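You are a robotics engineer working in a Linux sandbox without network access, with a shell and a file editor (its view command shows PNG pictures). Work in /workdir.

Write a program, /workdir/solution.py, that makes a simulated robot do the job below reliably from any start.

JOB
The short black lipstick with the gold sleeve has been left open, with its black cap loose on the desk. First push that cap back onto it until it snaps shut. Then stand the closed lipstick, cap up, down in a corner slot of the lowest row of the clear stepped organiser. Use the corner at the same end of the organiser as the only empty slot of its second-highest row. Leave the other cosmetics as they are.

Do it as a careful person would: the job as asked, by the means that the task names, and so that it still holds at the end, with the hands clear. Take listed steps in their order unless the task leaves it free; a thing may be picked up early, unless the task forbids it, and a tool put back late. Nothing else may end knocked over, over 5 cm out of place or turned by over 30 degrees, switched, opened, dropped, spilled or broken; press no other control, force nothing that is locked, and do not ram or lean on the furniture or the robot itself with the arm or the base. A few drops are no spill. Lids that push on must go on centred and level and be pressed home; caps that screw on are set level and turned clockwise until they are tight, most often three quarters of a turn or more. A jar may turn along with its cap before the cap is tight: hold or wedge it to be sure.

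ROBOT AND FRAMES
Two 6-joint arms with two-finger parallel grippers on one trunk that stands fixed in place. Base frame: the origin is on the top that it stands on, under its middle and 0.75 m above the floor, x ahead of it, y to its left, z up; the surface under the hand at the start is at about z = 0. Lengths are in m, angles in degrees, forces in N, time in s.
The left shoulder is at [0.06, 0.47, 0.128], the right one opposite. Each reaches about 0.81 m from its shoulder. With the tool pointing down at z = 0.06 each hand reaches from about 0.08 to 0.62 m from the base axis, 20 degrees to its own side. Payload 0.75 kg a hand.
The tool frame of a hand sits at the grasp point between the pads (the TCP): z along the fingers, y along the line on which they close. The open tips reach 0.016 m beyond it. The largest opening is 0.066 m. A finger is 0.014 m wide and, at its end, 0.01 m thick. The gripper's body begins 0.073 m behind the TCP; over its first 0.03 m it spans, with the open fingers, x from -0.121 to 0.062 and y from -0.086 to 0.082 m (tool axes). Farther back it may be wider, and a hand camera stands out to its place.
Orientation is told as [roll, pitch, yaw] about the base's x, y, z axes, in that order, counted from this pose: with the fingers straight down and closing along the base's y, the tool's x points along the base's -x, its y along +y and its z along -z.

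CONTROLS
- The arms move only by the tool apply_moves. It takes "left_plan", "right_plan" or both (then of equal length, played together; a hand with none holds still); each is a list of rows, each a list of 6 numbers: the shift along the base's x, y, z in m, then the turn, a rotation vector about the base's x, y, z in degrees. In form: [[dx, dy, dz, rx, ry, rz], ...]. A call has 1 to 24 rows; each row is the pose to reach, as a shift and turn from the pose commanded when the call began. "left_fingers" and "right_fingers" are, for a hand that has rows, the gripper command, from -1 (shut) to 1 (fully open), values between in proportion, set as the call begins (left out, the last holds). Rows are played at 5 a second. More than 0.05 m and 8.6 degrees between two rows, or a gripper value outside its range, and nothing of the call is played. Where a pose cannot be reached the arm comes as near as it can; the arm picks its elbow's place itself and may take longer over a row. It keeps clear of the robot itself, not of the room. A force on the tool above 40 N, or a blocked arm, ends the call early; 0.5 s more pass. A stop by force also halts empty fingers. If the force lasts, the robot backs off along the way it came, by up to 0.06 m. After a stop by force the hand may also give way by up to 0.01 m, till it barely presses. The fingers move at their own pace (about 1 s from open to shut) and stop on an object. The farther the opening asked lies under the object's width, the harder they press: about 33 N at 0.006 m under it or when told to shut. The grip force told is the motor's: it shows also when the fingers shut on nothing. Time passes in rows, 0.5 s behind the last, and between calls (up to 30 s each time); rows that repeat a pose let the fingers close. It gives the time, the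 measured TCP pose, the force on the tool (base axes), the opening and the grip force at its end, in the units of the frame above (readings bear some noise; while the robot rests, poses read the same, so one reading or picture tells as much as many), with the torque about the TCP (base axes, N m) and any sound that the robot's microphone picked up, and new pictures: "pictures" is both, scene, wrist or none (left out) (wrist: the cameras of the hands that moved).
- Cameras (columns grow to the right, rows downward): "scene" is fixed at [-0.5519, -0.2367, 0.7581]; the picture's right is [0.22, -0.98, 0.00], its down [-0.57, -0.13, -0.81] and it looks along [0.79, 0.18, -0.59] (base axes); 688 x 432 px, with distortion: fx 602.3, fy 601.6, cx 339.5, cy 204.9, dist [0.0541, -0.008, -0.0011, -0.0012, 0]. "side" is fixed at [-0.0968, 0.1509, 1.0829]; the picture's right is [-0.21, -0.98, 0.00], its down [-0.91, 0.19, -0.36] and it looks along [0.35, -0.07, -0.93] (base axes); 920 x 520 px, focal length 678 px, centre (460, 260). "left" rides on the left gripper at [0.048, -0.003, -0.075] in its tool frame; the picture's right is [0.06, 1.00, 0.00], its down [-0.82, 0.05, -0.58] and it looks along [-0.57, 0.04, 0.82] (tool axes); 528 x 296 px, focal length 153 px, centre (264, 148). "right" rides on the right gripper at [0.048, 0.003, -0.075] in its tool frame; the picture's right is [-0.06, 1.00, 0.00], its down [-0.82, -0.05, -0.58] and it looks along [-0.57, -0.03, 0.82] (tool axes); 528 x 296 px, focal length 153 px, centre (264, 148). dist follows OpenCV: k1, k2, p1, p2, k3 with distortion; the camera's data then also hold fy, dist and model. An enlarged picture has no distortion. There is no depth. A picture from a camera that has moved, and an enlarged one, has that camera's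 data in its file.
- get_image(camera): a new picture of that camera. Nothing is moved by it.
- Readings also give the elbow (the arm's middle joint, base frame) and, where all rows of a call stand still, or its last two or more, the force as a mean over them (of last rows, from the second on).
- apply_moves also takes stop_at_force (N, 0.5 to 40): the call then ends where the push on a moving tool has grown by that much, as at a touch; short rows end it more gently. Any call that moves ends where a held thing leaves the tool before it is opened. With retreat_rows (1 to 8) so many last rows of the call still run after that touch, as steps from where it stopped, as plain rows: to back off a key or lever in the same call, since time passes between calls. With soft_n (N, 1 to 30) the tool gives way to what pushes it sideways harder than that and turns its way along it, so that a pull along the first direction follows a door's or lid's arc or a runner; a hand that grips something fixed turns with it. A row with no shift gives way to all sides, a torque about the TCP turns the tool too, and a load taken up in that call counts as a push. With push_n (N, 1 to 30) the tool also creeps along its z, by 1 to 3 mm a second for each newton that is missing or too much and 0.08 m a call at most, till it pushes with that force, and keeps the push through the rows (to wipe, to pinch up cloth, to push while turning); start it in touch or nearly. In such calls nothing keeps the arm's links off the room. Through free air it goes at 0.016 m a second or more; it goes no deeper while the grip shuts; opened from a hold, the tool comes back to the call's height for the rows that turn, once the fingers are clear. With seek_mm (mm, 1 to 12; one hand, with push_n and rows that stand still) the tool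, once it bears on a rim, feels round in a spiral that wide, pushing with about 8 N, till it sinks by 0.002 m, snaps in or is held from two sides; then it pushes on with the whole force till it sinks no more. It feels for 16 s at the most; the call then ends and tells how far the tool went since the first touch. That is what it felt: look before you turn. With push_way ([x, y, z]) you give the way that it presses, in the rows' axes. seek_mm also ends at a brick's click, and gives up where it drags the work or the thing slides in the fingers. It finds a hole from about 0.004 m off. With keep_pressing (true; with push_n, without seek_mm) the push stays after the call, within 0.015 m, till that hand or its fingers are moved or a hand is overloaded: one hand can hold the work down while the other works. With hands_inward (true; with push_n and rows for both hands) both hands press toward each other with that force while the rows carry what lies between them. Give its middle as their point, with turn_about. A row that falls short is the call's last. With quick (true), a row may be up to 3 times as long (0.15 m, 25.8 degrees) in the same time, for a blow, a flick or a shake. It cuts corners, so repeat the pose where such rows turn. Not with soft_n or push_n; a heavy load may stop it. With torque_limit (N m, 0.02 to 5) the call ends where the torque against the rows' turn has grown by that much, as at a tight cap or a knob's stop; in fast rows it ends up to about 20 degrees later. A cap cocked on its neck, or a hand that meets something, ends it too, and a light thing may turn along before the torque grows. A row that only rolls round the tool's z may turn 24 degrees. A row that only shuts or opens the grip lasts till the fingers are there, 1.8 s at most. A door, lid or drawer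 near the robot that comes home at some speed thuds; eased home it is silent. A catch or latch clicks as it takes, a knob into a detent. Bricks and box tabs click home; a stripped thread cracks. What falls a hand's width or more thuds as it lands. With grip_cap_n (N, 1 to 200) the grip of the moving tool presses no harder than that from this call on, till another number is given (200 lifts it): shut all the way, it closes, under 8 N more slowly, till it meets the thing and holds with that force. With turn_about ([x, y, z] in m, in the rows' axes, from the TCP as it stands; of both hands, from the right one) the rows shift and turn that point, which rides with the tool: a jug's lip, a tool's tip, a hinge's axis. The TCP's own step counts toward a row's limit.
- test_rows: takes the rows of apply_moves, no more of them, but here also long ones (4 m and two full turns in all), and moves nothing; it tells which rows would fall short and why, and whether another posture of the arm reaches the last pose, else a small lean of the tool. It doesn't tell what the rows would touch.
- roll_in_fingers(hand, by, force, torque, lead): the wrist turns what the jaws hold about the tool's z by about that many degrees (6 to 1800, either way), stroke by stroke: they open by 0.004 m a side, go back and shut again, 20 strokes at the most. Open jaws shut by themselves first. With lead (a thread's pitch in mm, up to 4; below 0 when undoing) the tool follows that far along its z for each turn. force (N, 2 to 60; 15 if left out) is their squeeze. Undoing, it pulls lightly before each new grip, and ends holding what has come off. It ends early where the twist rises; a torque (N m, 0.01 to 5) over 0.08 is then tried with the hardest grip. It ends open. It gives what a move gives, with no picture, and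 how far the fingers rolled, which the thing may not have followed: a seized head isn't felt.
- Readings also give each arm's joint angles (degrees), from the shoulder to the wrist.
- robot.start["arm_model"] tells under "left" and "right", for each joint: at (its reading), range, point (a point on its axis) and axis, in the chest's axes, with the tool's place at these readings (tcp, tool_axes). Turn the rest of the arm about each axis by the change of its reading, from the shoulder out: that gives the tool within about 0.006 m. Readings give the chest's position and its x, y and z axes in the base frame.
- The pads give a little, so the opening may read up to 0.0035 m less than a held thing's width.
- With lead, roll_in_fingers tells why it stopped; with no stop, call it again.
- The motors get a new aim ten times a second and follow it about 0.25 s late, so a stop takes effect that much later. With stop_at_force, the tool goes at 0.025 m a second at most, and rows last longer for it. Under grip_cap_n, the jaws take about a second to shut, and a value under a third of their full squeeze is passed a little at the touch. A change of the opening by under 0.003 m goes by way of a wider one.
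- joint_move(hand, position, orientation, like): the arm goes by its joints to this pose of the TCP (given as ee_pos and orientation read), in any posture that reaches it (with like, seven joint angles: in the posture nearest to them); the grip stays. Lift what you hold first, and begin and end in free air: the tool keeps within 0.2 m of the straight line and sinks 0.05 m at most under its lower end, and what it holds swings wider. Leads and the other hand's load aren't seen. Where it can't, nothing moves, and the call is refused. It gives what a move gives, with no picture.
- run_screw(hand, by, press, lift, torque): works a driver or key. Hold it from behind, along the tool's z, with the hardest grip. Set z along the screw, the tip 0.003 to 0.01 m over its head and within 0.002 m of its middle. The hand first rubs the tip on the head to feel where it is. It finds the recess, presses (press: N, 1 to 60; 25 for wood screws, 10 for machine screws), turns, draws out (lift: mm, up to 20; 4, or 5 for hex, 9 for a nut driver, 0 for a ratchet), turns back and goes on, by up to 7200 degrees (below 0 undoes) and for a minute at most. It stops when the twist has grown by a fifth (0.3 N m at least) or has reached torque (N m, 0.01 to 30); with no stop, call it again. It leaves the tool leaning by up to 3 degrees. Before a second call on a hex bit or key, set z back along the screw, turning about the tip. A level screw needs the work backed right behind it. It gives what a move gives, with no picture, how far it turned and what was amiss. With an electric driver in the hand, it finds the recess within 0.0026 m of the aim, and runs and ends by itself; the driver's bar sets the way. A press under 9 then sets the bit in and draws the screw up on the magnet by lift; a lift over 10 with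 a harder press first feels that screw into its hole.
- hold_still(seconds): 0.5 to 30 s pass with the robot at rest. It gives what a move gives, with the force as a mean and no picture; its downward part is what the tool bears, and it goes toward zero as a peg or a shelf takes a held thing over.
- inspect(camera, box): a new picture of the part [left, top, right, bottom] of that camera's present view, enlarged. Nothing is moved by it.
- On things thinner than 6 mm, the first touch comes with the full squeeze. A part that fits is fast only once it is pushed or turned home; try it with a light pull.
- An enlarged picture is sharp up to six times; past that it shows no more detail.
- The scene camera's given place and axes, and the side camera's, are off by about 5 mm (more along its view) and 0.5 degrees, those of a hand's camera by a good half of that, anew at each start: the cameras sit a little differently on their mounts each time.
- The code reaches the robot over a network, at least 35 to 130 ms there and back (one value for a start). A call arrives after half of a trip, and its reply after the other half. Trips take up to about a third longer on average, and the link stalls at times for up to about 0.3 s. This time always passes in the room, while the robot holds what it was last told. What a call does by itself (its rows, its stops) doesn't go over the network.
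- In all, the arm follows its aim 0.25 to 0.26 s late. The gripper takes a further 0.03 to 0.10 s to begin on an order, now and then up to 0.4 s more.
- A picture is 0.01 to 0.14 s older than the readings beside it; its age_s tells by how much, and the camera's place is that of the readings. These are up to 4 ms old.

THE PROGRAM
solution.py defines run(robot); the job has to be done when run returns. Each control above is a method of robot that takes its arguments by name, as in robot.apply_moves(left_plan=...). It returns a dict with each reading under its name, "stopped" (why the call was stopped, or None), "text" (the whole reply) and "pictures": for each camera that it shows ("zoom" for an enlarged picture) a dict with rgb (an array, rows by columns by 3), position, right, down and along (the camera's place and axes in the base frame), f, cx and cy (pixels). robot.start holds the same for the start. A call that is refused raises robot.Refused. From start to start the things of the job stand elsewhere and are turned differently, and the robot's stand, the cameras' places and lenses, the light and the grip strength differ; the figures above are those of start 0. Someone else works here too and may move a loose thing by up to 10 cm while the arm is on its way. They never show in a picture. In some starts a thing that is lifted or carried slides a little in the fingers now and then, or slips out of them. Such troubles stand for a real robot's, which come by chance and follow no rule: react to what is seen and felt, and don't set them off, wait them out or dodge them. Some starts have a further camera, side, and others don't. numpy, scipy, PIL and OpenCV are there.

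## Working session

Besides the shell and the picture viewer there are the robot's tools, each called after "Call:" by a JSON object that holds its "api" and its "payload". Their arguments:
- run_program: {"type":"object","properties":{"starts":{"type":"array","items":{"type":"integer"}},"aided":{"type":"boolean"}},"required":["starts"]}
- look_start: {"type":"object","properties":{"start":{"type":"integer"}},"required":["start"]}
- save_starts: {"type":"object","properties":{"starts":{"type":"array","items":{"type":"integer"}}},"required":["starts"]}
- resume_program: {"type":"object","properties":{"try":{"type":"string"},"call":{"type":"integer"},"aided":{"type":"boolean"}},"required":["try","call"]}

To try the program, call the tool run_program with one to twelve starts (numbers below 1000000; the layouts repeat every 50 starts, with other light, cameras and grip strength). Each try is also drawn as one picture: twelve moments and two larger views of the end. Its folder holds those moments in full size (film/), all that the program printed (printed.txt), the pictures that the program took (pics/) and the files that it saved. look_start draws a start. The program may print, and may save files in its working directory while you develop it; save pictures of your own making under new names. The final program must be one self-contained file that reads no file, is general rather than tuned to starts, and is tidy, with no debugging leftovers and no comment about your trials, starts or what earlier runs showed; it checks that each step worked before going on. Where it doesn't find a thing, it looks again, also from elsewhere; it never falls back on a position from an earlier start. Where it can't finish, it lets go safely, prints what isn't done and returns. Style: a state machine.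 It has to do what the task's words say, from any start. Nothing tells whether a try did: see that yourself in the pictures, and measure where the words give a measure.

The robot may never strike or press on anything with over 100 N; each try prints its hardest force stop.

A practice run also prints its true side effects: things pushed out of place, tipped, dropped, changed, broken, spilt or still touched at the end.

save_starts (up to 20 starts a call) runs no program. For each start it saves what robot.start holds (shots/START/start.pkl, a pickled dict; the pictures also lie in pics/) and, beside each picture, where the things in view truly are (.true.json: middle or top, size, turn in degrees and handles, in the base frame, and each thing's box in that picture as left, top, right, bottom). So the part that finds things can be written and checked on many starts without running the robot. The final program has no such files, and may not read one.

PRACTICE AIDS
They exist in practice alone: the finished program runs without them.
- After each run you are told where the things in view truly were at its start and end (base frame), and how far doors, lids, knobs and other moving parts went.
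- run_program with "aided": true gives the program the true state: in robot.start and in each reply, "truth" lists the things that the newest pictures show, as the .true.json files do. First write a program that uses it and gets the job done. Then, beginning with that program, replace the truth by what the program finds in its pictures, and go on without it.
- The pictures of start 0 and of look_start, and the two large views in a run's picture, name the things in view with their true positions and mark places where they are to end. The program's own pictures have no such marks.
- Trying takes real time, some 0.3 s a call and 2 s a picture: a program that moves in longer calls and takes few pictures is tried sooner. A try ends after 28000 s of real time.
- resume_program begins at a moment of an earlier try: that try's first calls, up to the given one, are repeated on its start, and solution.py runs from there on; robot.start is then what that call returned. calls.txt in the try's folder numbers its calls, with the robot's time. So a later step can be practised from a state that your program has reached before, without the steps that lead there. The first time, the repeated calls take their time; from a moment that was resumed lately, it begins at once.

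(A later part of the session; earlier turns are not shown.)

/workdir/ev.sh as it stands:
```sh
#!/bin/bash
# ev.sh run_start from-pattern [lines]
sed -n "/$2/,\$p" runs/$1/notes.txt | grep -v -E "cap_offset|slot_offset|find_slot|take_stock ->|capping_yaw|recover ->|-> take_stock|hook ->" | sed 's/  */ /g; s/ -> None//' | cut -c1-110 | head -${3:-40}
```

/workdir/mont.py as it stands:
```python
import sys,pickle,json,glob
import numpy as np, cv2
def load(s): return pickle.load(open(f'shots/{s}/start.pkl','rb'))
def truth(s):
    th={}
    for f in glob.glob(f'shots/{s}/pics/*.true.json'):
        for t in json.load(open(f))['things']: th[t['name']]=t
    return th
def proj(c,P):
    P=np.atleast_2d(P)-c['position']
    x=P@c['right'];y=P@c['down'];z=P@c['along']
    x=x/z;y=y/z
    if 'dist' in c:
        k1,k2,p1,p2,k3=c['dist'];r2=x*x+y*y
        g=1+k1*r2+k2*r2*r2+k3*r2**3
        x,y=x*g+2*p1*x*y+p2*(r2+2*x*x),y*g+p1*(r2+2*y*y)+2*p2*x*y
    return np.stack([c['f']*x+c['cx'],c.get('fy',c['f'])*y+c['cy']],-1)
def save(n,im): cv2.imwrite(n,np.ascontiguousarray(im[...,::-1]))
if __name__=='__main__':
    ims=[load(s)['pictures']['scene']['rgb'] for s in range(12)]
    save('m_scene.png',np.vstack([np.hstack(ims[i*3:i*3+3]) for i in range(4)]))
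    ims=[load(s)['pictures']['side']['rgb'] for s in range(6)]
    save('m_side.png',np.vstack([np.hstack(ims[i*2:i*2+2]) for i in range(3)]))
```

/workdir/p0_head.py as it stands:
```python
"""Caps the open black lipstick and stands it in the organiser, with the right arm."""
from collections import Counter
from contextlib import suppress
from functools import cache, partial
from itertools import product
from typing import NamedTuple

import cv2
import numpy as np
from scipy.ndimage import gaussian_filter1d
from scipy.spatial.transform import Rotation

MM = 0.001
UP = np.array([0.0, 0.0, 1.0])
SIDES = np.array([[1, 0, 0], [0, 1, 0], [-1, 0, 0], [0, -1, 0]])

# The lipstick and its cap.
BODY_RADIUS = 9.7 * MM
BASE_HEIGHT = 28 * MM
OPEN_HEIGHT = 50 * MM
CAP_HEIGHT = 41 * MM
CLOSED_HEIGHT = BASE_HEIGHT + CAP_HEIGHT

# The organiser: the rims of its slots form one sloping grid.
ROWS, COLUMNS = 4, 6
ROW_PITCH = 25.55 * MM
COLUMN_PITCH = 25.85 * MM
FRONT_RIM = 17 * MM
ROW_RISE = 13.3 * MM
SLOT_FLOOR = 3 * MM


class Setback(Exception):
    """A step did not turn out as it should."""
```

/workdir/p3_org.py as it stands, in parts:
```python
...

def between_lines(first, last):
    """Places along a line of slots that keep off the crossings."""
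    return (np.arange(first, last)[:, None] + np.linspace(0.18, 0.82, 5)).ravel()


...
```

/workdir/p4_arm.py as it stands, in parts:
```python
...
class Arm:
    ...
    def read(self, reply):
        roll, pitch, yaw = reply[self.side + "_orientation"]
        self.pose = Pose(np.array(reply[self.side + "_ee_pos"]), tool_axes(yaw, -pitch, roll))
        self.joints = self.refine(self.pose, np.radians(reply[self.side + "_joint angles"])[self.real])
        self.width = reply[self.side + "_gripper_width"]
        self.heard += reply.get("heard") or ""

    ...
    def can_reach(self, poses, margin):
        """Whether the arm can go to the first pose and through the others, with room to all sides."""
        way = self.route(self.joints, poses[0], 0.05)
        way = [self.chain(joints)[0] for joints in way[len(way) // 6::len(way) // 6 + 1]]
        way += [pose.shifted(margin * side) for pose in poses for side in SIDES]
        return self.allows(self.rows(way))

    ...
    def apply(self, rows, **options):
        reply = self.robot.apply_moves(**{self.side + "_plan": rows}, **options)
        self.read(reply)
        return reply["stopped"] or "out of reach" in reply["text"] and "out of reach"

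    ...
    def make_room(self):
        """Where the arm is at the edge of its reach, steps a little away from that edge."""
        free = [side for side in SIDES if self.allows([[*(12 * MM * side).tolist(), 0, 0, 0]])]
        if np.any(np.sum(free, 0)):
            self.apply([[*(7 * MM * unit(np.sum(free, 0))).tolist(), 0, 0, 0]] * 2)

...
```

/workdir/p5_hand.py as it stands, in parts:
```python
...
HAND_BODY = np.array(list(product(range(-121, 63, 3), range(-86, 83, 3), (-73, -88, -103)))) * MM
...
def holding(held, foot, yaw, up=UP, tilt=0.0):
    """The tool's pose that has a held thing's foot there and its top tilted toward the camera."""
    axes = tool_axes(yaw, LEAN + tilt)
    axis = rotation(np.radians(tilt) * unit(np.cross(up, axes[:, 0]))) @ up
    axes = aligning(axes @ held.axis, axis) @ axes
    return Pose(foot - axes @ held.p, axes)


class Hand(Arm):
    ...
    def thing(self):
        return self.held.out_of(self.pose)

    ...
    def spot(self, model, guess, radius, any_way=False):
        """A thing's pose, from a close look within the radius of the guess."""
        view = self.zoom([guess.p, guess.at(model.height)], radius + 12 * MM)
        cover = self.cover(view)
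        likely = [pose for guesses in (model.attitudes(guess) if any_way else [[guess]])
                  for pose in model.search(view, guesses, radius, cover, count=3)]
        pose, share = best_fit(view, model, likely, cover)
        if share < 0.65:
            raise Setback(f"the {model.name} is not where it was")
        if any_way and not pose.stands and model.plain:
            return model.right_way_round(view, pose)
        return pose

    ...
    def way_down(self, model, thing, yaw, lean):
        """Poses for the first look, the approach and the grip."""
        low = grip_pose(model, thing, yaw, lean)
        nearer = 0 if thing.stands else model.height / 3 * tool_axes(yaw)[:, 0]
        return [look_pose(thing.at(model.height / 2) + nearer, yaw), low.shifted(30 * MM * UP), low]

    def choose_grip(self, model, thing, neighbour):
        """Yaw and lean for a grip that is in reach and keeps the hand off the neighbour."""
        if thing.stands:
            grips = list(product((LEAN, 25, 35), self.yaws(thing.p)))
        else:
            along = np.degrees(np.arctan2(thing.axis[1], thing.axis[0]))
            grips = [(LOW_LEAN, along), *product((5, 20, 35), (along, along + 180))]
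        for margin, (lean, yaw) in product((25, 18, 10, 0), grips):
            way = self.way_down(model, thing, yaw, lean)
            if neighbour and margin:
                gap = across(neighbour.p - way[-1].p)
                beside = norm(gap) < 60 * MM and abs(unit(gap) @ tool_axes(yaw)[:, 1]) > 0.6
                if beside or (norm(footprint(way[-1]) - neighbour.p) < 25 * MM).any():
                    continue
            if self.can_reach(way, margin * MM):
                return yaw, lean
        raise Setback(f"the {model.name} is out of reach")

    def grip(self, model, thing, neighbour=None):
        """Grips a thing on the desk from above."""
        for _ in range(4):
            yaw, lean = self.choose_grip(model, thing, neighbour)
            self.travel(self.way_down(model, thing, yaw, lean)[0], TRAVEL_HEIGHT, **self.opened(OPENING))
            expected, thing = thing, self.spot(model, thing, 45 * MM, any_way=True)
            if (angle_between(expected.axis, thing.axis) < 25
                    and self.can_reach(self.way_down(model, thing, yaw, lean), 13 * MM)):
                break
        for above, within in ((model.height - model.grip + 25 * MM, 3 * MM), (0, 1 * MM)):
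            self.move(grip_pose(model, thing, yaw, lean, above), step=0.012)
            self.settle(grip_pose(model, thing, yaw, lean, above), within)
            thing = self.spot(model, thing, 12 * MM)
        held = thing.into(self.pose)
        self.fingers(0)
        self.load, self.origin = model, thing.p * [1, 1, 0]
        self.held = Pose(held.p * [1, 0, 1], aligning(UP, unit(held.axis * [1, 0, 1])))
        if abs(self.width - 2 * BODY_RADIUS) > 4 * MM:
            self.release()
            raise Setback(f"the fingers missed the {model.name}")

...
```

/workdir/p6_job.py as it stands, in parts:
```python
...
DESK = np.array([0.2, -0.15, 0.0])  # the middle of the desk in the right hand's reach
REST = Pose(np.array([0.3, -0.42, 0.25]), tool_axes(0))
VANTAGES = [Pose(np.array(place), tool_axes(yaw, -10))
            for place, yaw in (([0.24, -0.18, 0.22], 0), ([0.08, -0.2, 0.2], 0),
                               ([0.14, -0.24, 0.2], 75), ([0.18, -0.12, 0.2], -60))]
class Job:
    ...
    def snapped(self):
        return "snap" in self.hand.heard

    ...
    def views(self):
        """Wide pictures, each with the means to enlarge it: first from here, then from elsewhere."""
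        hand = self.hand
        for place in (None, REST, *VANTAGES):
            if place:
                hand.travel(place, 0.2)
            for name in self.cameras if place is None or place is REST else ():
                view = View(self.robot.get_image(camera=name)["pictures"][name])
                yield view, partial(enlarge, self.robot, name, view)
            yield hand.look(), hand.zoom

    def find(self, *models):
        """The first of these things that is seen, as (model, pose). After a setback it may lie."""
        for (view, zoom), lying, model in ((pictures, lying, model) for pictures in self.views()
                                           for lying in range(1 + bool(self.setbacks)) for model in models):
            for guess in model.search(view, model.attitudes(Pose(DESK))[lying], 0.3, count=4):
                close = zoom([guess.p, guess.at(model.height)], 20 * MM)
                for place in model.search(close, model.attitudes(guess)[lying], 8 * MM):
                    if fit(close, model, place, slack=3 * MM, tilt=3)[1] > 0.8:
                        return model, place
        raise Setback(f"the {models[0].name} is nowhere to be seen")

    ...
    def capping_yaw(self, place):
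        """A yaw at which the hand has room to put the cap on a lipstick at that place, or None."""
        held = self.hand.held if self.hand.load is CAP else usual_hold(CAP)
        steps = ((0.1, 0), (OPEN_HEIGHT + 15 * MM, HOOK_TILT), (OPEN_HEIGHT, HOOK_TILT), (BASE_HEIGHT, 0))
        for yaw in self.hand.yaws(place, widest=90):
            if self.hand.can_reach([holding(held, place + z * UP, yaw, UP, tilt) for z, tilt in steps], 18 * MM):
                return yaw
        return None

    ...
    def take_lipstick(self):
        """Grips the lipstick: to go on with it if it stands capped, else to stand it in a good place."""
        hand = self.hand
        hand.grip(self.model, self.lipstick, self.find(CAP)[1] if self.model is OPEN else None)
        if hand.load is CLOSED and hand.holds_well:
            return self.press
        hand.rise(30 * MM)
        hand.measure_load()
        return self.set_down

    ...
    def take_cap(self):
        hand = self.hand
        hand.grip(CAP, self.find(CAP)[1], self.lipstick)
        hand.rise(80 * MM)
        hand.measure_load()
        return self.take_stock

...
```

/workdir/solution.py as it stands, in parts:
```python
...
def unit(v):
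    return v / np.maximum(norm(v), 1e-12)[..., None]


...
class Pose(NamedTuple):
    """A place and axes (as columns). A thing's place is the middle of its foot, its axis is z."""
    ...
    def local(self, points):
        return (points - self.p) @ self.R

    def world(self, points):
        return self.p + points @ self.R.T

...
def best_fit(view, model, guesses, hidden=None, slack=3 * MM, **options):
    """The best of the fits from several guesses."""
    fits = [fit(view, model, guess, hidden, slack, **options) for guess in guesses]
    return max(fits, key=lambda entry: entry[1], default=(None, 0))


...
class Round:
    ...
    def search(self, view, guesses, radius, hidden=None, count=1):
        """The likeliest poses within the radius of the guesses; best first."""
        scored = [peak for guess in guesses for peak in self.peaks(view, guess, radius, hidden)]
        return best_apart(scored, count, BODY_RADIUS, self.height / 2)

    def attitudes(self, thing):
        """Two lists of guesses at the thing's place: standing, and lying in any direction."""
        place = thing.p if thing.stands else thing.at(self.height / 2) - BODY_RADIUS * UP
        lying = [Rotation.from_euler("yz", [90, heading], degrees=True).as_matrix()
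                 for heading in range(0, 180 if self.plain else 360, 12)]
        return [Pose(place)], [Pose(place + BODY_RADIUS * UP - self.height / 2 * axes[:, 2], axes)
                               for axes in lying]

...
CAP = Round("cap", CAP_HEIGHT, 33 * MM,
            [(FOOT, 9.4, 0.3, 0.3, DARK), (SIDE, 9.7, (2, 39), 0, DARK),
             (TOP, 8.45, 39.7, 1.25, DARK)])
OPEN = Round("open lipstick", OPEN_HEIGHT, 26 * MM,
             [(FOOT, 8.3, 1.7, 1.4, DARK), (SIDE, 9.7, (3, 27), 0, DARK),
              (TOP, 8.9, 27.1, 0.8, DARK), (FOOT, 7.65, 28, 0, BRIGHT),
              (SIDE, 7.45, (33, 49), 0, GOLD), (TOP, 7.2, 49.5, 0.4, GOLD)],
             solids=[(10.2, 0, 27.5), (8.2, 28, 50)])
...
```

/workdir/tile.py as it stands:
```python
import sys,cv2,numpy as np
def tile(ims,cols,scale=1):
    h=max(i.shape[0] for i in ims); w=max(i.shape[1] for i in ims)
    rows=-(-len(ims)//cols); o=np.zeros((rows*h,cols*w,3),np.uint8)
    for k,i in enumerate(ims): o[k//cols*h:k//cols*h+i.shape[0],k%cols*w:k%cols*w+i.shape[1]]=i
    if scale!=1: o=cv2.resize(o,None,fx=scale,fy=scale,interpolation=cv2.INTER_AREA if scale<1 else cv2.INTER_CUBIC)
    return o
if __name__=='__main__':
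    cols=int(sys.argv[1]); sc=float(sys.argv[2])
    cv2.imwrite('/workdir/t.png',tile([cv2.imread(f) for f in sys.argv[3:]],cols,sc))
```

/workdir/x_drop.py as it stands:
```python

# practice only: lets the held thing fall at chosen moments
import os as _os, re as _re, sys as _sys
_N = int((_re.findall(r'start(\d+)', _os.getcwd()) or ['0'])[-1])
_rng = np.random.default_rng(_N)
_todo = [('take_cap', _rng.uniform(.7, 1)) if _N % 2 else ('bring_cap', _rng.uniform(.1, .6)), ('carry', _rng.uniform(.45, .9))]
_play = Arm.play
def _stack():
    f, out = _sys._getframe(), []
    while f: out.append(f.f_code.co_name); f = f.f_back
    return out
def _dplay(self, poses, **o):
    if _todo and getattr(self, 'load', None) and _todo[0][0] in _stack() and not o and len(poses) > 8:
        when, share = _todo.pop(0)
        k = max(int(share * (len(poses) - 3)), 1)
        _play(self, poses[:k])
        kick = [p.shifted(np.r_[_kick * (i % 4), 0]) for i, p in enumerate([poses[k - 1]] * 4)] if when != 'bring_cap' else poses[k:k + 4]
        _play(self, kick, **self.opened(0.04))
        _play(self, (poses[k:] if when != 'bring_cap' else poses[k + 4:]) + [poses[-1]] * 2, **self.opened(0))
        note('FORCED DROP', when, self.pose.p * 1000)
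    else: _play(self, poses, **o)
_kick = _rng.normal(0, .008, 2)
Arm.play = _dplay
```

```bash
cd /workdir && mkdir -p keep3 && cp p[0-9]_*.py dev.py keep3/ && python3 - <<'E'
import re
def sub(f,a,b,n=1):
    t=open(f).read(); assert t.count(a)>=1,(f,a); open(f,'w').write(t.replace(a,b) if n==0 else t.replace(a,b,n))
sub('p0_head.py','SLOT_FLOOR = 3 * MM\n','SLOT_FLOOR = 3 * MM\nTALLEST = 160 * MM  # of the things in the upper rows\n')
sub('p3_org.py','''def between_lines(first, last):''','''def among_tall_things(organiser, points):
    """Whether any point is in the space of the filled rows, or of what stands behind them."""
    x, _, z = organiser.local(points).T
    return np.any((x > (ROWS - 2) * ROW_PITCH) & (z < TALLEST))


def between_lines(first, last):''')
sub('p4_arm.py','''            self.apply([[*(7 * MM * unit(np.sum(free, 0))).tolist(), 0, 0, 0]] * 2)''',
'''            by = 20 * MM if self.pose.p[2] > 0.11 else 7 * MM
            self.apply([[*(by * unit(np.sum(free, 0))).tolist(), 0, 0, 0]] * 2)''')
sub('p5_hand.py','''        likely = [pose for guesses in (model.attitudes(guess) if any_way else [[guess]])
                  for pose in model.search(view, guesses, radius, cover, count=3)]
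        pose, share = best_fit(view, model, likely, cover)
        if share < 0.65:''','''        likely = []
        for guesses in ([guess], *model.attitudes(guess)) if any_way else ([guess],):
            likely += model.search(view, guesses, radius, cover, count=3)
            pose, share = best_fit(view, model, likely, cover)
            if share > 0.88:
                break
        if share < 0.65:''')
sub('p5_hand.py','''    def choose_grip(self, model, thing, neighbour):
        """Yaw and lean for a grip that is in reach and keeps the hand off the neighbour."""''',
'''    def choose_grip(self, model, thing, organiser, neighbour):
        """Yaw and lean for a grip that is in reach and keeps the hand off the other things."""''')
sub('p5_hand.py','''            way = self.way_down(model, thing, yaw, lean)
            if neighbour and margin:''','''            way = self.way_down(model, thing, yaw, lean)
            if among_tall_things(organiser, way[-1].world(HAND_BODY)):
                continue
            if neighbour and margin:''')
sub('p5_hand.py','def grip(self, model, thing, neighbour=None):','def grip(self, model, thing, organiser, neighbour):')
sub('p5_hand.py','self.choose_grip(model, thing, neighbour)','self.choose_grip(model, thing, organiser, neighbour)')
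sub('p5_hand.py','''            thing = self.spot(model, thing, 12 * MM)
        held''','''            thing = self.spot(model, thing, 12 * MM if thing.stands else 30 * MM)
        held''')
sub('p6_job.py','''        return "snap" in self.hand.heard''','''        return self.hand.heard.rfind("snap") > self.hand.heard.rfind("pop")''')
sub('p6_job.py','''        """Wide pictures, each with the means to enlarge it: first from here, then from elsewhere."""
        hand = self.hand
        for place in (None, REST, *VANTAGES):''','''        """Wide pictures, each with the means to enlarge it: first from here, then from elsewhere.

        When a setback repeats, the round begins farther on, in case one view has misled.
        """
        hand, places = self.hand, [None, REST, *VANTAGES]
        first = max(self.setbacks.values(), default=1) - 1
        for place in places[first:] + places[:first]:''')
sub('p6_job.py','''            for guess in model.search(view, model.attitudes(Pose(DESK))[lying], 0.3, count=4):
                close''','''            guesses = model.search(view, model.attitudes(Pose(DESK))[lying], 0.3, count=8)
            for guess in [pose for pose in guesses if not among_tall_things(self.organiser, pose.p)][:4]:
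                close''')
sub('p6_job.py','''            if self.hand.can_reach([holding(held, place + z * UP, yaw, UP, tilt) for z, tilt in steps], 18 * MM):
                return yaw''','''            poses = [holding(held, place + z * UP, yaw, UP, tilt) for z, tilt in steps]
            if (not among_tall_things(self.organiser, poses[-1].world(HAND_BODY))
                    and self.hand.can_reach(poses, 18 * MM)):
                return yaw''')
sub('p6_job.py','''        hand.grip(self.model, self.lipstick, self.find(CAP)[1] if self.model is OPEN else None)''',
'''        cap = self.find(CAP)[1] if self.model is OPEN else None
        hand.grip(self.model, self.lipstick, self.organiser, cap)''')
sub('p6_job.py','hand.grip(CAP, self.find(CAP)[1], self.lipstick)','hand.grip(CAP, self.find(CAP)[1], self.organiser, self.lipstick)')
E
./mk.sh dev.py x_drop.py && python3 -c "import ast;ast.parse(open('solution.py').read())"
```

```text
(no output)
```

Call:
{"api": "run_program", "payload": {"starts": [184,179,180,185,186,187], "aided": true}}

```text
start 184: the program ran to its end; ended at 538 s after 259 calls; force stops 0; side effects: none; picture: runs/033_start184/film.png
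truly, at the start (base frame, m): black lipstick middle [0.133, -0.146, 0.014], turned 104.0 degrees; front row sixth slot top [0.35, -0.18, 0.003], turned -89.0 degrees; canister lid middle [0.494, 0.618, 0.108], turned -30.0 degrees; lamp head middle [0.55, 0.62, 0.153], turned to -0.1 degrees (shut -15.0, open 50.0); plastic sticker wallet middle [0.353, 0.474, 0.014], turned -72.0 degrees; white charger plug middle [0.573, 0.494, 0.087], turned -131.0 degrees; mint pen cap middle [0.566, 0.321, 0.13], turned -59.0 degrees; purple exercise book middle [0.33, 0.442, 0.01], turned -85.0 degrees; white charger cord middle [0.498, 0.566, 0.039]; grey-blue click pen button middle [0.598, 0.326, 0.168], slid to -0.0 (shut 0.0, open 0.005); colourful sticker magazine middle [0.351, 0.415, 0.006], turned -87.0 degrees; lower puzzle magazine middle [0.343, 0.419, 0.002], turned -87.0 degrees; short black pen cap middle [0.581, 0.325, 0.123], turned -58.0 degrees; black sunglasses middle [0.548, -0.431, 0.094], turned -98.0 degrees; sweet tub lid middle [0.451, -0.58, 0.109], turned -128.0 degrees; green-capped pen cap middle [0.552, 0.292, 0.123], turned -59.0 degrees
truly, at the end (base frame, m): black lipstick middle [0.351, -0.178, 0.017], turned -51.0 degrees; front row sixth slot top [0.35, -0.18, 0.003], turned -89.0 degrees; canister lid middle [0.494, 0.618, 0.108], turned -30.0 degrees; lamp head middle [0.55, 0.62, 0.153], turned to -0.1 degrees (shut -15.0, open 50.0); cream jar lid middle [0.298, -0.573, 0.05], turned -115.0 degrees; plastic sticker wallet middle [0.353, 0.474, 0.014], turned -72.0 degrees; white charger plug middle [0.573, 0.494, 0.087], turned -131.0 degrees; mint pen cap middle [0.566, 0.321, 0.13], turned -59.0 degrees; purple exercise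 book middle [0.33, 0.442, 0.01], turned -85.0 degrees; sweet tub lid middle [0.451, -0.58, 0.109], turned -128.0 degrees; white charger cord middle [0.498, 0.566, 0.039]; grey-blue click pen button middle [0.598, 0.326, 0.168], slid to -0.0 (shut 0.0, open 0.005); colourful sticker magazine middle [0.351, 0.415, 0.006], turned -87.0 degrees; powder compact catch middle [0.378, -0.497, 0.01], slid to -0.0 (shut 0.0, open 0.002); powder compact lid middle [0.4, -0.516, 0.025], turned to 0.1 degrees (shut 0.0, open 100.0); lower puzzle magazine middle [0.343, 0.419, 0.002], turned -87.0 degrees
truly, parts that move: lamp head turns from -15 (shut) to 50 (open) degrees: -0.1 at the start, -0.1 to -0.1 on the way, -0.1 at the end; grey-blue click pen button slides from 0 (shut) to 5 (open) mm: -0 at the start, -0 to -0 on the way, -0 at the end; black lipstick sleeve turns from 0 (shut) to 300 (open) degrees: -0 at the start, -0 to 1.8 on the way, 1.5 at the end; black lipstick bullet slides from 0 (shut) to 14 (open) mm: -0 at the start, -0 to 0.1 on the way, 0.1 at the end; powder compact lid turns from 0 (shut) to 100 (open) degrees: 0.1 at the start, 0.1 to 0.1 on the way, 0.1 at the end; powder compact catch slides from 0 (shut) to 2 (open) mm: -0 at the start, -0 to -0 on the way, -0 at the end
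bring_cap: the cap is not in the fingers
carry: the closed lipstick is not in the fingers
Done: the lipstick is capped and stands in the corner slot.

start 179: the program ran to its end; ended at 853 s after 367 calls; force stops 0; side effects: none; picture: runs/033_start179/film.png
truly, at the start (base frame, m): black lipstick middle [0.114, -0.13, 0.014], turned 154.0 degrees; front row sixth slot top [0.35, -0.18, 0.003], turned -89.0 degrees; square dusty pink lip gloss wand middle [0.401, -0.051, 0.079], turned -90.0 degrees; square mauve-pink lip gloss wand middle [0.401, -0.077, 0.078], turned -90.0 degrees; beige square lip gloss wand middle [0.427, -0.05, 0.103], turned -90.0 degrees; plum lip gloss wand middle [0.427, -0.072, 0.103], turned -90.0 degrees; black-capped rosewood lip gloss wand middle [0.401, -0.105, 0.078], turned -90.0 degrees; dark teal lip gloss wand middle [0.427, -0.097, 0.103], turned -90.0 degrees; black-capped terracotta lip gloss wand middle [0.402, -0.131, 0.078], turned -90.0 degrees; pink rosette lip gloss wand middle [0.427, -0.124, 0.102], turned -90.0 degrees; lilac lip gloss wand middle [0.268, -0.033, 0.009], turned -6.0 degrees; square dusty pink lip gloss middle [0.401, -0.051, 0.054], turned -90.0 degrees; coral lip gloss wand middle [0.299, -0.044, 0.007], turned 4.0 degrees; lilac lip gloss middle [0.266, -0.055, 0.008], turned -6.0 degrees; red and white lipstick middle [0.237, -0.031, 0.01], turned 174.0 degrees; coral lip gloss middle [0.301, -0.068, 0.007], turned 4.0 degrees
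truly, at the end (base frame, m): black lipstick middle [0.351, -0.179, 0.017], turned -168.0 degrees; front row sixth slot top [0.35, -0.18, 0.003], turned -89.0 degrees; cream jar lid middle [0.298, -0.573, 0.05], turned -115.0 degrees; purple exercise book middle [0.33, 0.442, 0.01], turned -85.0 degrees; plastic sticker wallet middle [0.353, 0.474, 0.014], turned -72.0 degrees; sweet tub lid middle [0.451, -0.58, 0.109], turned -128.0 degrees; colourful sticker magazine middle [0.351, 0.415, 0.006], turned -87.0 degrees; powder compact catch middle [0.378, -0.497, 0.01], slid to -0.0 (shut 0.0, open 0.002); lower puzzle magazine middle [0.343, 0.419, 0.002], turned -87.0 degrees; powder compact lid middle [0.4, -0.516, 0.025], turned to 0.1 degrees (shut 0.0, open 100.0); green mouse mat middle [0.412, -0.414, 0.001], turned -93.0 degrees; yellow lip gloss middle [0.328, -0.278, 0.011], turned -102.0 degrees; white cream jar middle [0.298, -0.573, 0.027], turned -115.0 degrees; yellow lip gloss wand middle [0.349, -0.282, 0.011], turned -102.0 degrees; pink piglet powder compact middle [0.4, -0.516, 0.008], turned -132.0 degrees; black sunglasses middle [0.548, -0.431, 0.094], turned -98.0 degrees
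truly, parts that move: powder compact catch slides from 0 (shut) to 2 (open) mm: -0 at the start, -0 to -0 on the way, -0 at the end; black lipstick sleeve turns from 0 (shut) to 300 (open) degrees: -0 at the start, -0 to 0.7 on the way, 0.3 at the end; black lipstick bullet slides from 0 (shut) to 14 (open) mm: -0 at the start, -0 to -0 on the way, 0 at the end; powder compact lid turns from 0 (shut) to 100 (open) degrees: 0.1 at the start, 0.1 to 0.1 on the way, 0.1 at the end
take_cap: the cap is not in the fingers
carry: the closed lipstick is not in the fingers
Done: the lipstick is capped and stands in the corner slot.

start 180: the program ran to its end; ended at 507 s after 284 calls; force stops 0; side effects: none; picture: runs/033_start180/film.png
truly, at the start (base frame, m): black lipstick middle [0.0, -0.21, 0.014], turned 57.0 degrees; front row sixth slot top [0.3, -0.23, 0.003], turned -89.0 degrees; canister lid middle [0.444, 0.568, 0.108], turned -30.0 degrees; lamp head middle [0.5, 0.57, 0.153], turned to -0.1 degrees (shut -15.0, open 50.0); white charger cord middle [0.448, 0.516, 0.039]; white charger plug middle [0.523, 0.444, 0.087], turned -131.0 degrees; red and white canister middle [0.444, 0.568, 0.056], turned -30.0 degrees; lamp button middle [0.499, 0.528, 0.041], slid to -0.0 (shut 0.0, open 0.002); clear jar lid middle [0.534, 0.447, 0.055], turned -90.0 degrees; lamp neck middle [0.525, 0.589, 0.101], turned to -0.0 degrees (shut -25.0, open 40.0); clear green box lid middle [0.542, 0.384, 0.073], turned to -0.0 degrees (shut 0.0, open 115.0); plastic sticker wallet middle [0.303, 0.424, 0.014], turned -72.0 degrees; yellow lamb figure middle [0.476, 0.374, 0.026], turned -55.0 degrees; clear plastic jar middle [0.534,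 0.447, 0.029], turned -90.0 degrees; burger desk lamp middle [0.517, 0.54, 0.021], turned -90.0 degrees; purple exercise book middle [0.28, 0.392, 0.01], turned -85.0 degrees
truly, at the end (base frame, m): black lipstick middle [0.301, -0.228, 0.017], turned -100.0 degrees; front row sixth slot top [0.3, -0.23, 0.003], turned -89.0 degrees; canister lid middle [0.444, 0.568, 0.108], turned -30.0 degrees; lamp head middle [0.5, 0.57, 0.153], turned to -0.1 degrees (shut -15.0, open 50.0); white charger cord middle [0.448, 0.516, 0.039]; white charger plug middle [0.523, 0.444, 0.087], turned -131.0 degrees; red and white canister middle [0.444, 0.568, 0.056], turned -30.0 degrees; lamp button middle [0.499, 0.528, 0.041], slid to -0.0 (shut 0.0, open 0.002); clear jar lid middle [0.534, 0.447, 0.055], turned -90.0 degrees; lamp neck middle [0.525, 0.589, 0.101], turned to -0.0 degrees (shut -25.0, open 40.0); clear green box lid middle [0.542, 0.384, 0.073], turned to -0.0 degrees (shut 0.0, open 115.0); plastic sticker wallet middle [0.303, 0.424, 0.014], turned -72.0 degrees; yellow lamb figure middle [0.476, 0.374, 0.026], turned -55.0 degrees; clear plastic jar middle [0.534, 0.447, 0.029], turned -90.0 degrees; burger desk lamp middle [0.517, 0.54, 0.021], turned -90.0 degrees; purple exercise book middle [0.28, 0.392, 0.01], turned -85.0 degrees
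truly, parts that move: lamp head turns from -15 (shut) to 50 (open) degrees: -0.1 at the start, -0.1 to -0.1 on the way, -0.1 at the end; lamp button slides from 0 (shut) to 2 (open) mm: -0 at the start, -0 to -0 on the way, -0 at the end; lamp neck turns from -25 (shut) to 40 (open) degrees: -0 at the start, -0 to -0 on the way, -0 at the end; clear green box lid turns from 0 (shut) to 115 (open) degrees: -0 at the start, -0 to -0 on the way, -0 at the end; black lipstick sleeve turns from 0 (shut) to 300 (open) degrees: -0 at the start, -0 to 2.6 on the way, 2.6 at the end; black lipstick bullet slides from 0 (shut) to 14 (open) mm: -0 at the start, -0 to -0 on the way, -0 at the end
bring_cap: the cap is not in the fingers
carry: the closed lipstick is not in the fingers
Done: the lipstick is capped and stands in the corner slot.

start 185: the program ran to its end; ended at 2278 s after 1998 calls; force stops 0; side effects: none; picture: runs/033_start185/film.png
truly, at the start (base frame, m): black lipstick middle [0.004, -0.143, 0.014], turned 127.0 degrees; front row sixth slot top [0.3, -0.18, 0.003], turned -89.0 degrees; canister lid middle [0.444, 0.618, 0.108], turned -30.0 degrees; white charger plug middle [0.523, 0.494, 0.087], turned -131.0 degrees; lamp head middle [0.5, 0.62, 0.153], turned to -0.1 degrees (shut -15.0, open 50.0); white charger cord middle [0.448, 0.566, 0.039]; clear green box lid middle [0.542, 0.434, 0.073], turned to -0.0 degrees (shut 0.0, open 115.0); yellow lamb figure middle [0.476, 0.424, 0.026], turned -55.0 degrees; clear jar lid middle [0.534, 0.497, 0.055], turned -90.0 degrees; mint pen cap middle [0.516, 0.321, 0.13], turned -59.0 degrees; plastic sticker wallet middle [0.303, 0.474, 0.014], turned -72.0 degrees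; short black pen cap middle [0.531, 0.325, 0.123], turned -58.0 degrees; red and white canister middle [0.444, 0.618, 0.056], turned -30.0 degrees; round hamster figure middle [0.496, 0.354, 0.048], turned -62.0 degrees; lamp button middle [0.499, 0.578, 0.041], slid to -0.0 (shut 0.0, open 0.002); green-capped pen cap middle [0.502, 0.292, 0.123], turned -59.0 degrees
truly, at the end (base frame, m): black lipstick middle [0.004, -0.217, 0.014], turned -17.0 degrees; front row sixth slot top [0.3, -0.18, 0.003], turned -89.0 degrees; canister lid middle [0.444, 0.618, 0.108], turned -30.0 degrees; white charger plug middle [0.523, 0.494, 0.087], turned -131.0 degrees; lamp head middle [0.5, 0.62, 0.153], turned to -0.1 degrees (shut -15.0, open 50.0); white charger cord middle [0.448, 0.566, 0.039]; clear green box lid middle [0.542, 0.434, 0.073], turned to -0.0 degrees (shut 0.0, open 115.0); yellow lamb figure middle [0.476, 0.424, 0.026], turned -55.0 degrees; clear jar lid middle [0.534, 0.497, 0.055], turned -90.0 degrees; mint pen cap middle [0.516, 0.321, 0.13], turned -59.0 degrees; plastic sticker wallet middle [0.303, 0.474, 0.014], turned -72.0 degrees; short black pen cap middle [0.531, 0.325, 0.123], turned -58.0 degrees; red and white canister middle [0.444, 0.618, 0.056], turned -30.0 degrees; lamp button middle [0.499, 0.578, 0.041], slid to -0.0 (shut 0.0, open 0.002); round hamster figure middle [0.496, 0.354, 0.048], turned -62.0 degrees; green-capped pen cap middle [0.502, 0.292, 0.123], turned -59.0 degrees
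truly, parts that move: lamp head turns from -15 (shut) to 50 (open) degrees: -0.1 at the start, -0.1 to -0.1 on the way, -0.1 at the end; clear green box lid turns from 0 (shut) to 115 (open) degrees: -0 at the start, -0 to -0 on the way, -0 at the end; lamp button slides from 0 (shut) to 2 (open) mm: -0 at the start, -0 to -0 on the way, -0 at the end; black lipstick sleeve turns from 0 (shut) to 300 (open) degrees: -0 at the start, -0 to -0 on the way, -0 at the end; black lipstick bullet slides from 0 (shut) to 14 (open) mm: -0 at the start, -0 to -0 on the way, -0 at the end
take_cap: the cap is not in the fingers
hook: the cap would not line up with the sleeve
take_lipstick: the arm stopped short: stopped in row 9 (right hand): the held thing left the tool; the commanded pose is now the measured one
hook: the lipstick has moved
hook: the cap would not line up with the sleeve
hook: the cap would not line up with the sleeve
hook: the cap would not line up with the sleeve
hook: the lipstick has moved
hook: the lipstick has moved
hook: the cap would not line up with the sleeve
Not done: the lipstick is neither capped nor in its slot.

start 186: the program ran to its end; ended at 652 s after 299 calls; force stops 0; side effects: none; picture: runs/033_start186/film.png
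truly, at the start (base frame, m): black lipstick middle [0.169, -0.177, 0.014], turned -36.0 degrees; front row sixth slot top [0.35, -0.18, 0.003], turned -89.0 degrees; plastic sticker wallet middle [0.353, 0.474, 0.014], turned -72.0 degrees; canister lid middle [0.494, 0.618, 0.108], turned -30.0 degrees; purple exercise book middle [0.33, 0.442, 0.01], turned -85.0 degrees; colourful sticker magazine middle [0.351, 0.415, 0.006], turned -87.0 degrees; lower puzzle magazine middle [0.343, 0.419, 0.002], turned -87.0 degrees; white charger cord middle [0.498, 0.566, 0.039]; white charger plug middle [0.573, 0.494, 0.087], turned -131.0 degrees; lamp head middle [0.55, 0.62, 0.153], turned to -0.1 degrees (shut -15.0, open 50.0); yellow lamb figure middle [0.526, 0.424, 0.026], turned -55.0 degrees; sweet tub lid middle [0.451, -0.58, 0.109], turned -128.0 degrees; red and white canister middle [0.494, 0.618, 0.056], turned -30.0 degrees; mint pen cap middle [0.566, 0.321, 0.13], turned -59.0 degrees; clear green box lid middle [0.592, 0.434, 0.073], turned to -0.0 degrees (shut 0.0, open 115.0); clear jar lid middle [0.584, 0.497, 0.055], turned -90.0 degrees
truly, at the end (base frame, m): black lipstick middle [0.351, -0.178, 0.017], turned 52.0 degrees; front row sixth slot top [0.35, -0.18, 0.003], turned -89.0 degrees; plastic sticker wallet middle [0.353, 0.474, 0.014], turned -72.0 degrees; canister lid middle [0.494, 0.618, 0.108], turned -30.0 degrees; purple exercise book middle [0.33, 0.442, 0.01], turned -85.0 degrees; colourful sticker magazine middle [0.351, 0.415, 0.006], turned -87.0 degrees; lower puzzle magazine middle [0.343, 0.419, 0.002], turned -87.0 degrees; white charger cord middle [0.498, 0.566, 0.039]; white charger plug middle [0.573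, 0.494, 0.087], turned -131.0 degrees; lamp head middle [0.55, 0.62, 0.153], turned to -0.1 degrees (shut -15.0, open 50.0); yellow lamb figure middle [0.526, 0.424, 0.026], turned -55.0 degrees; red and white canister middle [0.494, 0.618, 0.056], turned -30.0 degrees; mint pen cap middle [0.566, 0.321, 0.13], turned -59.0 degrees; clear green box lid middle [0.592, 0.434, 0.073], turned to -0.0 degrees (shut 0.0, open 115.0); clear jar lid middle [0.584, 0.497, 0.055], turned -90.0 degrees; round hamster figure middle [0.546, 0.354, 0.048], turned -62.0 degrees
truly, parts that move: lamp head turns from -15 (shut) to 50 (open) degrees: -0.1 at the start, -0.1 to -0.1 on the way, -0.1 at the end; clear green box lid turns from 0 (shut) to 115 (open) degrees: -0 at the start, -0 to -0 on the way, -0 at the end; black lipstick sleeve turns from 0 (shut) to 300 (open) degrees: -0 at the start, -0 to 4 on the way, 4 at the end; black lipstick bullet slides from 0 (shut) to 14 (open) mm: -0 at the start, -0 to 0.2 on the way, 0.2 at the end
bring_cap: the cap is not in the fingers
carry: the closed lipstick is not in the fingers
Done: the lipstick is capped and stands in the corner slot.

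start 187: the program did not end by itself; ended at 407 s after 231 calls; force stops 0; side effects: none; picture: runs/033_start187/film.png
truly, at the start (base frame, m): black lipstick middle [0.029, -0.251, 0.014], turned -28.0 degrees; front row sixth slot top [0.35, -0.23, 0.003], turned -89.0 degrees; canister lid middle [0.494, 0.568, 0.108], turned -30.0 degrees; lamp head middle [0.55, 0.57, 0.153], turned to -0.1 degrees (shut -15.0, open 50.0); black sunglasses middle [0.548, -0.481, 0.094], turned -98.0 degrees; small wire sunglasses middle [0.528, -0.431, 0.065], turned -90.0 degrees; white charger cord middle [0.498, 0.516, 0.039]; plastic sticker wallet middle [0.353, 0.424, 0.014], turned -72.0 degrees; sweet tub lid middle [0.451, -0.63, 0.109], turned -128.0 degrees; red and white canister middle [0.494, 0.568, 0.056], turned -30.0 degrees; green mouse mat middle [0.412, -0.464, 0.001], turned -93.0 degrees; powder compact lid middle [0.4, -0.566, 0.025], turned to 0.1 degrees (shut 0.0, open 100.0); white charger plug middle [0.573, 0.444, 0.087], turned -131.0 degrees; powder compact catch middle [0.378, -0.547, 0.01], slid to -0.0 (shut 0.0, open 0.002); grey-blue glasses sleeve middle [0.593, -0.445, 0.122], turned -90.0 degrees; purple exercise book middle [0.33, 0.392, 0.01], turned -85.0 degrees
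truly, at the end (base frame, m): black lipstick middle [-0.002, -0.217, 0.01], turned -137.0 degrees; front row sixth slot top [0.35, -0.23, 0.003], turned -89.0 degrees; brick-red lip gloss wand middle [0.428, -0.23, 0.095], turned -90.0 degrees; pink pearl lip gloss wand middle [0.402, -0.205, 0.077], turned -90.0 degrees; black-capped terracotta lip gloss wand middle [0.402, -0.181, 0.078], turned -90.0 degrees; pink rosette lip gloss wand middle [0.427, -0.174, 0.102], turned -90.0 degrees; dove-topped lip gloss wand middle [0.428, -0.204, 0.093], turned -90.0 degrees; black-capped rosewood lip gloss wand middle [0.401, -0.155, 0.078], turned -90.0 degrees; dark teal lip gloss wand middle [0.427, -0.147, 0.103], turned -90.0 degrees; square mauve-pink lip gloss wand middle [0.401, -0.127, 0.078], turned -90.0 degrees; plum lip gloss wand middle [0.427, -0.122, 0.103], turned -90.0 degrees; brick-red lip gloss middle [0.428, -0.23, 0.071], turned -90.0 degrees; pink pearl lip gloss middle [0.402, -0.205, 0.05], turned -90.0 degrees; dove-topped lip gloss middle [0.428, -0.203, 0.065], turned -90.0 degrees; pink rosette lip gloss middle [0.429, -0.174, 0.075], turned -90.0 degrees; black-capped terracotta lip gloss middle [0.402, -0.181, 0.052], turned -90.0 degrees
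truly, parts that move: lamp head turns from -15 (shut) to 50 (open) degrees: -0.1 at the start, -0.1 to -0.1 on the way, -0.1 at the end; powder compact lid turns from 0 (shut) to 100 (open) degrees: 0.1 at the start, 0.1 to 0.1 on the way, 0.1 at the end; powder compact catch slides from 0 (shut) to 2 (open) mm: -0 at the start, -0 to -0 on the way, -0 at the end; black lipstick sleeve turns from 0 (shut) to 300 (open) degrees: -0 at the start, -0 to 2.3 on the way, 2.1 at the end; black lipstick bullet slides from 0 (shut) to 14 (open) mm: -0 at the start, -0 to 0.1 on the way, 0.1 at the end; red and white lipstick sleeve turns from 0 (shut) to 300 (open) degrees: 0 at the start, 0 to 0 on the way, 0 at the end; lamp neck turns from -25 (shut) to 40 (open) degrees: -0 at the start, -0 to -0 on the way, -0 at the end
take_cap: the cap is not in the fingers
slide_on: the cap did not go over the sleeve
carry: the closed lipstick is not in the fingers
```

```bash
cd /workdir; ls -la runs/033_start187 | head -20; tail -5 runs/033_start187/calls.txt | cut -c1-200; cat runs/033_start187/printed.txt | tail; ./ev.sh 033_start185 "FORCED" 40
```

```text
total 1588
drwxr-xr-x   4 agent agent    4096 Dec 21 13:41 .
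drwxr-xr-x 131 agent agent    4096 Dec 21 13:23 ..
-rw-r--r--   1 agent agent    4857 Jan  1  1970 calls.txt
drwxr-xr-x   2 agent agent    4096 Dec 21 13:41 film
-rw-r--r--   1 agent agent 1515973 Jan  1  1970 film.png
drwxr-xr-x   2 agent agent   12288 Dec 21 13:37 pics
-rw-r--r--   1 agent agent     134 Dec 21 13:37 printed.txt
-rw-r--r--   1 agent agent   67604 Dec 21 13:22 solution.py
227 404.3 s apply_moves
228 405.1 s joint_move
229 405.1 s get_image
230 407.1 s inspect
231 407.2 s inspect
take_cap: the cap is not in the fingers
slide_on: the cap did not go over the sleeve
carry: the closed lipstick is not in the fingers
#64 t=42 FORCED DROP take_cap [ 80.9 -56. 114.2]
#65 t=43 SETBACK in measure_load : the cap is not in the fingers | cap=0.97
#68 t=44 find -> open lipstick P[ 1.6 -135.4 0. ] ax[0. 0.] open=0.94
#81 t=44 find -> cap P[68. -3.3 0. ] ax[0. 0.] cap=1.00
#322 t=44 choose_grip -> 119.0 15.0 
#324 t=108 spot -> P[67.7 -5.1 -2.4] ax[2.5 2.5] cap=0.85
#597 t=108 choose_grip -> 164.1 25 
#599 t=162 spot -> P[67.7 -8. -1.3] ax[0.6 3.5] cap=0.90
#872 t=162 choose_grip -> 164.1 25 
#874 t=211 spot -> P[67.8 -8.2 -1. ] ax[0.8 3.5] cap=0.91
#1147 t=211 choose_grip -> 164.0 25 
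#1149 t=284 spot -> P[68. -8.2 -1.3] ax[0.7 3.5] cap=0.91
#1152 t=287 spot -> P[71.6 -6.3 1. ] ax[0.9 3.2] cap=0.92
#1154 t=289 spot -> P[72.6 -4.8 1.7] ax[1.8 2.9] cap=0.99
#1155 t=291 grip held P[14.1 -0. 28.8] ax[-23.3 0. ] w=18.0 cap=0.99
#1158 t=296 measure_load held P[15. 1.8 30.2] ax[-24.3 1.6] w=18.0 cap=0.97
#1160 t=296 find -> open lipstick P[ 1.6 -135.4 0. ] ax[0. 0.] open=0.94
#1165 t=312 measure_load held P[11.9 2.3 30.3] ax[-15.9 -0.3] w=18.0 cap=1.00
#1166 t=312 spot -> P[ 13.9 -150. -1.6] ax[-0.2 0.1] open=0.94
#1168 t=316 spot -> P[ 14.7 -149.2 -1.9] ax[0.1 0.7] open=0.91
#1170 t=318 spot -> P[ 17.9 -148.2 -0.9] ax[-0.4 -0.7] open=0.97
#1170 t=318 bring_cap -> hook drift [-3.3 -1. -1.1]
#1191 t=337 SETBACK in hook : the cap would not line up with the sleeve | cap=1.00 open=1.00
#1195 t=341 SETBACK in measure_load : the closed lipstick cannot be made out in the fingers | clos=0.53
#1196 t=341 measure_load held P[11.8 2.2 30.1] ax[-15.3 -0.4] w=18.0 cap=1.00
#1202 t=341 find -> open lipstick P[ 7.1 -145.8 9.7] ax[52.3 23.3] open=0.91
#1208 t=411 measure_load held P[11.8 2.2 30. ] ax[-15.1 -0.3] w=18.0 cap=1.00
#1210 t=416 push [ 131.2 -198.8 35.1] F[0.26, 0.27, 4.27]
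#1218 t=423 find -> open lipstick P[ 8.4 -134. 9.7] ax[52.3 23.3] open=0.94
#1220 t=423 find -> cap P[ 116.5 -181.1 0. ] ax[0. 0.] cap=1.00
#1222 t=423 choose_grip -> 24.0 5 
#1224 t=461 spot -> P[ 20.9 -146.7 6.6] ax[55. 15.9] open=0.96
#1227 t=464 spot -> P[ 18.8 -143.8 8.6] ax[55.1 15.7] open=0.99
#1230 t=468 spot -> P[ 19.8 -143.7 8.5] ax[55.1 15.7] open=0.97
#1231 t=471 grip held P[25.5 -0. 9.3] ax[-57.1 -0. ] w=18.2 open=0.97
#1232 t=473 STOPPED stopped in row 9 (right hand): the held thing left the tool; the commanded pose is now the
#1236 t=473 SETBACK in take_lipstick : the arm stopped short: stopped in row 9 (right hand): the held thing le
#1239 t=478 SETBACK in measure_load : the open lipstick is not in the fingers | open=0.97
#1245 t=478 find -> open lipstick P[ 2.9 -126.5 9.7] ax[56. 11.9] open=0.89
#1247 t=478 find -> cap P[ 116.7 -181.1 0. ] ax[0. 0.] cap=1.00
```

```bash
cd /workdir && ls -lat runs/033_start187/pics | head -3; ls runs/033_start187/pics | tail -8; free -m; cat lib.py; for d in runs/033_*; do ls -la --time-style=full-iso $d/printed.txt $d/log.pkl 2>/dev/null | awk '{print $5,$7,$9}'; done; dmesg 2>/dev/null | tail -3; cat /sys/fs/cgroup/memory.max /sys/fs/cgroup/memory.events 2>/dev/null
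```

```text
total 40124
drwxr-xr-x 4 agent agent   4096 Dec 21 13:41 ..
drwxr-xr-x 2 agent agent  12288 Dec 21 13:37 .
252_zoom.json
252_zoom.png
259_scene.json
259_scene.png
260_zoom.json
260_zoom.png
261_zoom.json
261_zoom.png
               total        used        free      shared  buff/cache   available
Mem:            3987         362        3498          13         358        3625
Swap:              0           0           0
import glob
for _f in sorted(glob.glob('/workdir/p[0-9]_*.py')): exec(compile(open(_f).read(),_f,'exec'))
from mont import load,truth
from tile import tile
import pickle,time
np.set_printoptions(precision=2,suppress=True,linewidth=220)
117502234 13:53:10.299504931 runs/033_start179/log.pkl
149 13:53:03.875504662 runs/033_start179/printed.txt
95294794 13:41:31.843475657 runs/033_start180/log.pkl
150 13:41:22.879475281 runs/033_start180/printed.txt
117634935 13:45:38.439485992 runs/033_start184/log.pkl
150 13:45:31.207485689 runs/033_start184/printed.txt
286294953 14:48:35.991644318 runs/033_start185/log.pkl
567 14:47:42.595642080 runs/033_start185/printed.txt
97926967 13:47:55.879491753 runs/033_start186/log.pkl
150 13:47:49.355491479 runs/033_start186/printed.txt
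134 13:37:48.703466305 runs/033_start187/printed.txt
```

View /workdir/runs/033_start187/film.png

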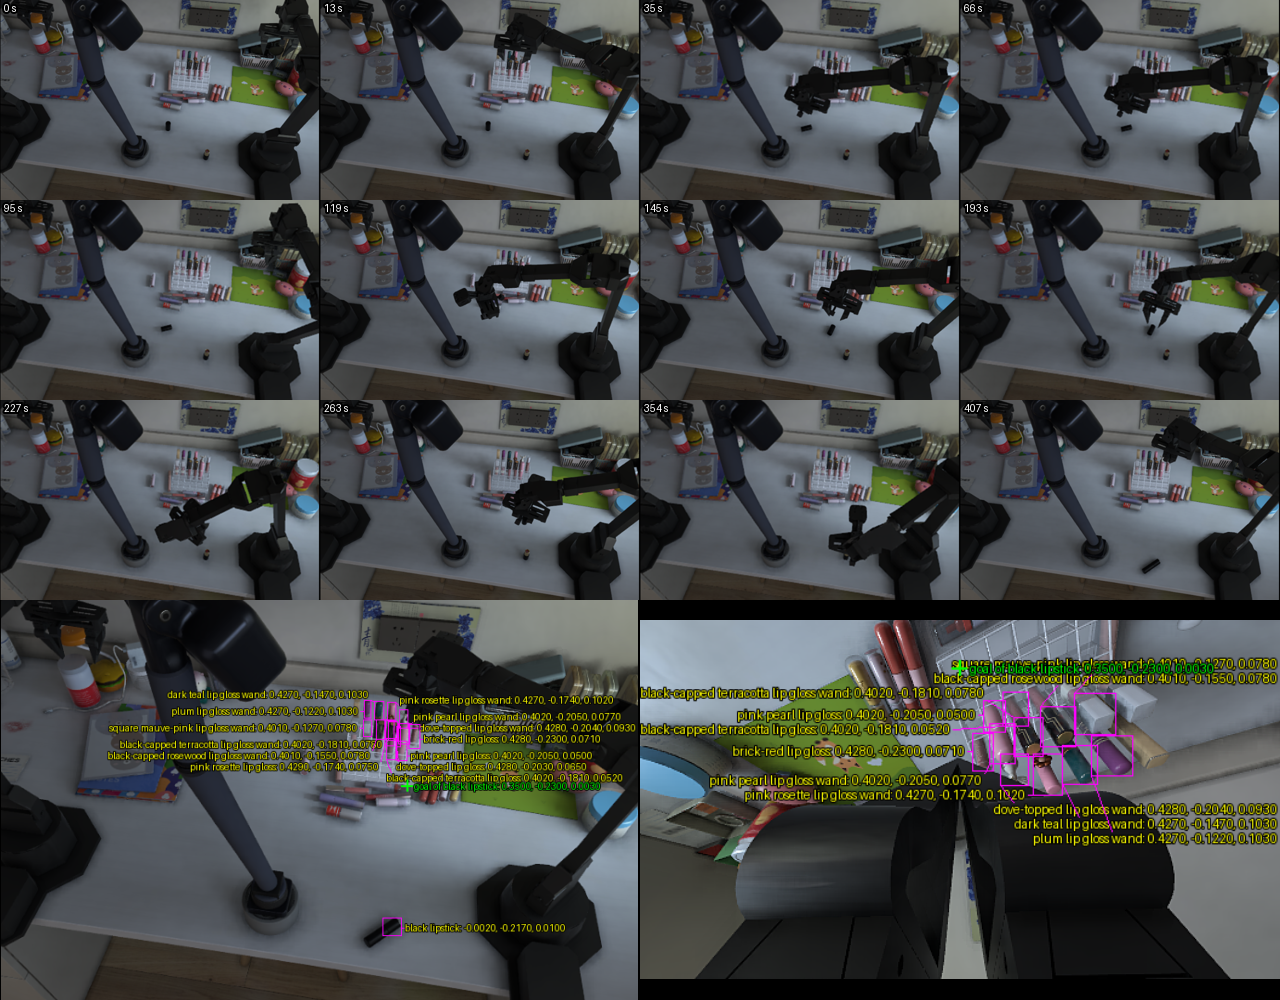

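```bash
cd /workdir && cat mont.py | head -20; cat > m1.py <<'E'
from lib import *
import resource,json
from PIL import Image
def pic(p):
    d=json.load(open(p+'.json')); d['rgb']=np.array(Image.open(p+'.png').convert('RGB')); return d
print(json.load(open('runs/033_start187/pics/259_scene.json')))
E
python3 m1.py
```

```text
import sys,pickle,json,glob
import numpy as np, cv2
def load(s): return pickle.load(open(f'shots/{s}/start.pkl','rb'))
def truth(s):
    th={}
    for f in glob.glob(f'shots/{s}/pics/*.true.json'):
        for t in json.load(open(f))['things']: th[t['name']]=t
    return th
def proj(c,P):
    P=np.atleast_2d(P)-c['position']
    x=P@c['right'];y=P@c['down'];z=P@c['along']
    x=x/z;y=y/z
    if 'dist' in c:
        k1,k2,p1,p2,k3=c['dist'];r2=x*x+y*y
        g=1+k1*r2+k2*r2*r2+k3*r2**3
        x,y=x*g+2*p1*x*y+p2*(r2+2*x*x),y*g+p1*(r2+2*y*y)+2*p2*x*y
    return np.stack([c['f']*x+c['cx'],c.get('fy',c['f'])*y+c['cy']],-1)
def save(n,im): cv2.imwrite(n,np.ascontiguousarray(im[...,::-1]))
if __name__=='__main__':
    ims=[load(s)['pictures']['scene']['rgb'] for s in range(12)]
{'position': [-0.4718, -0.1587, 0.9269], 'right': [0.1584, -0.9874, 0.0], 'down': [-0.7515, -0.1206, -0.6487], 'along': [0.6405, 0.1028, -0.7611], 'f': 602.3, 'cx': 339.5, 'cy': 204.9, 'fy': 601.6, 'dist': [0.0541, -0.008, -0.0011, -0.0012, 0], 'model': 'radial', 'age_s': 0.07}
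```

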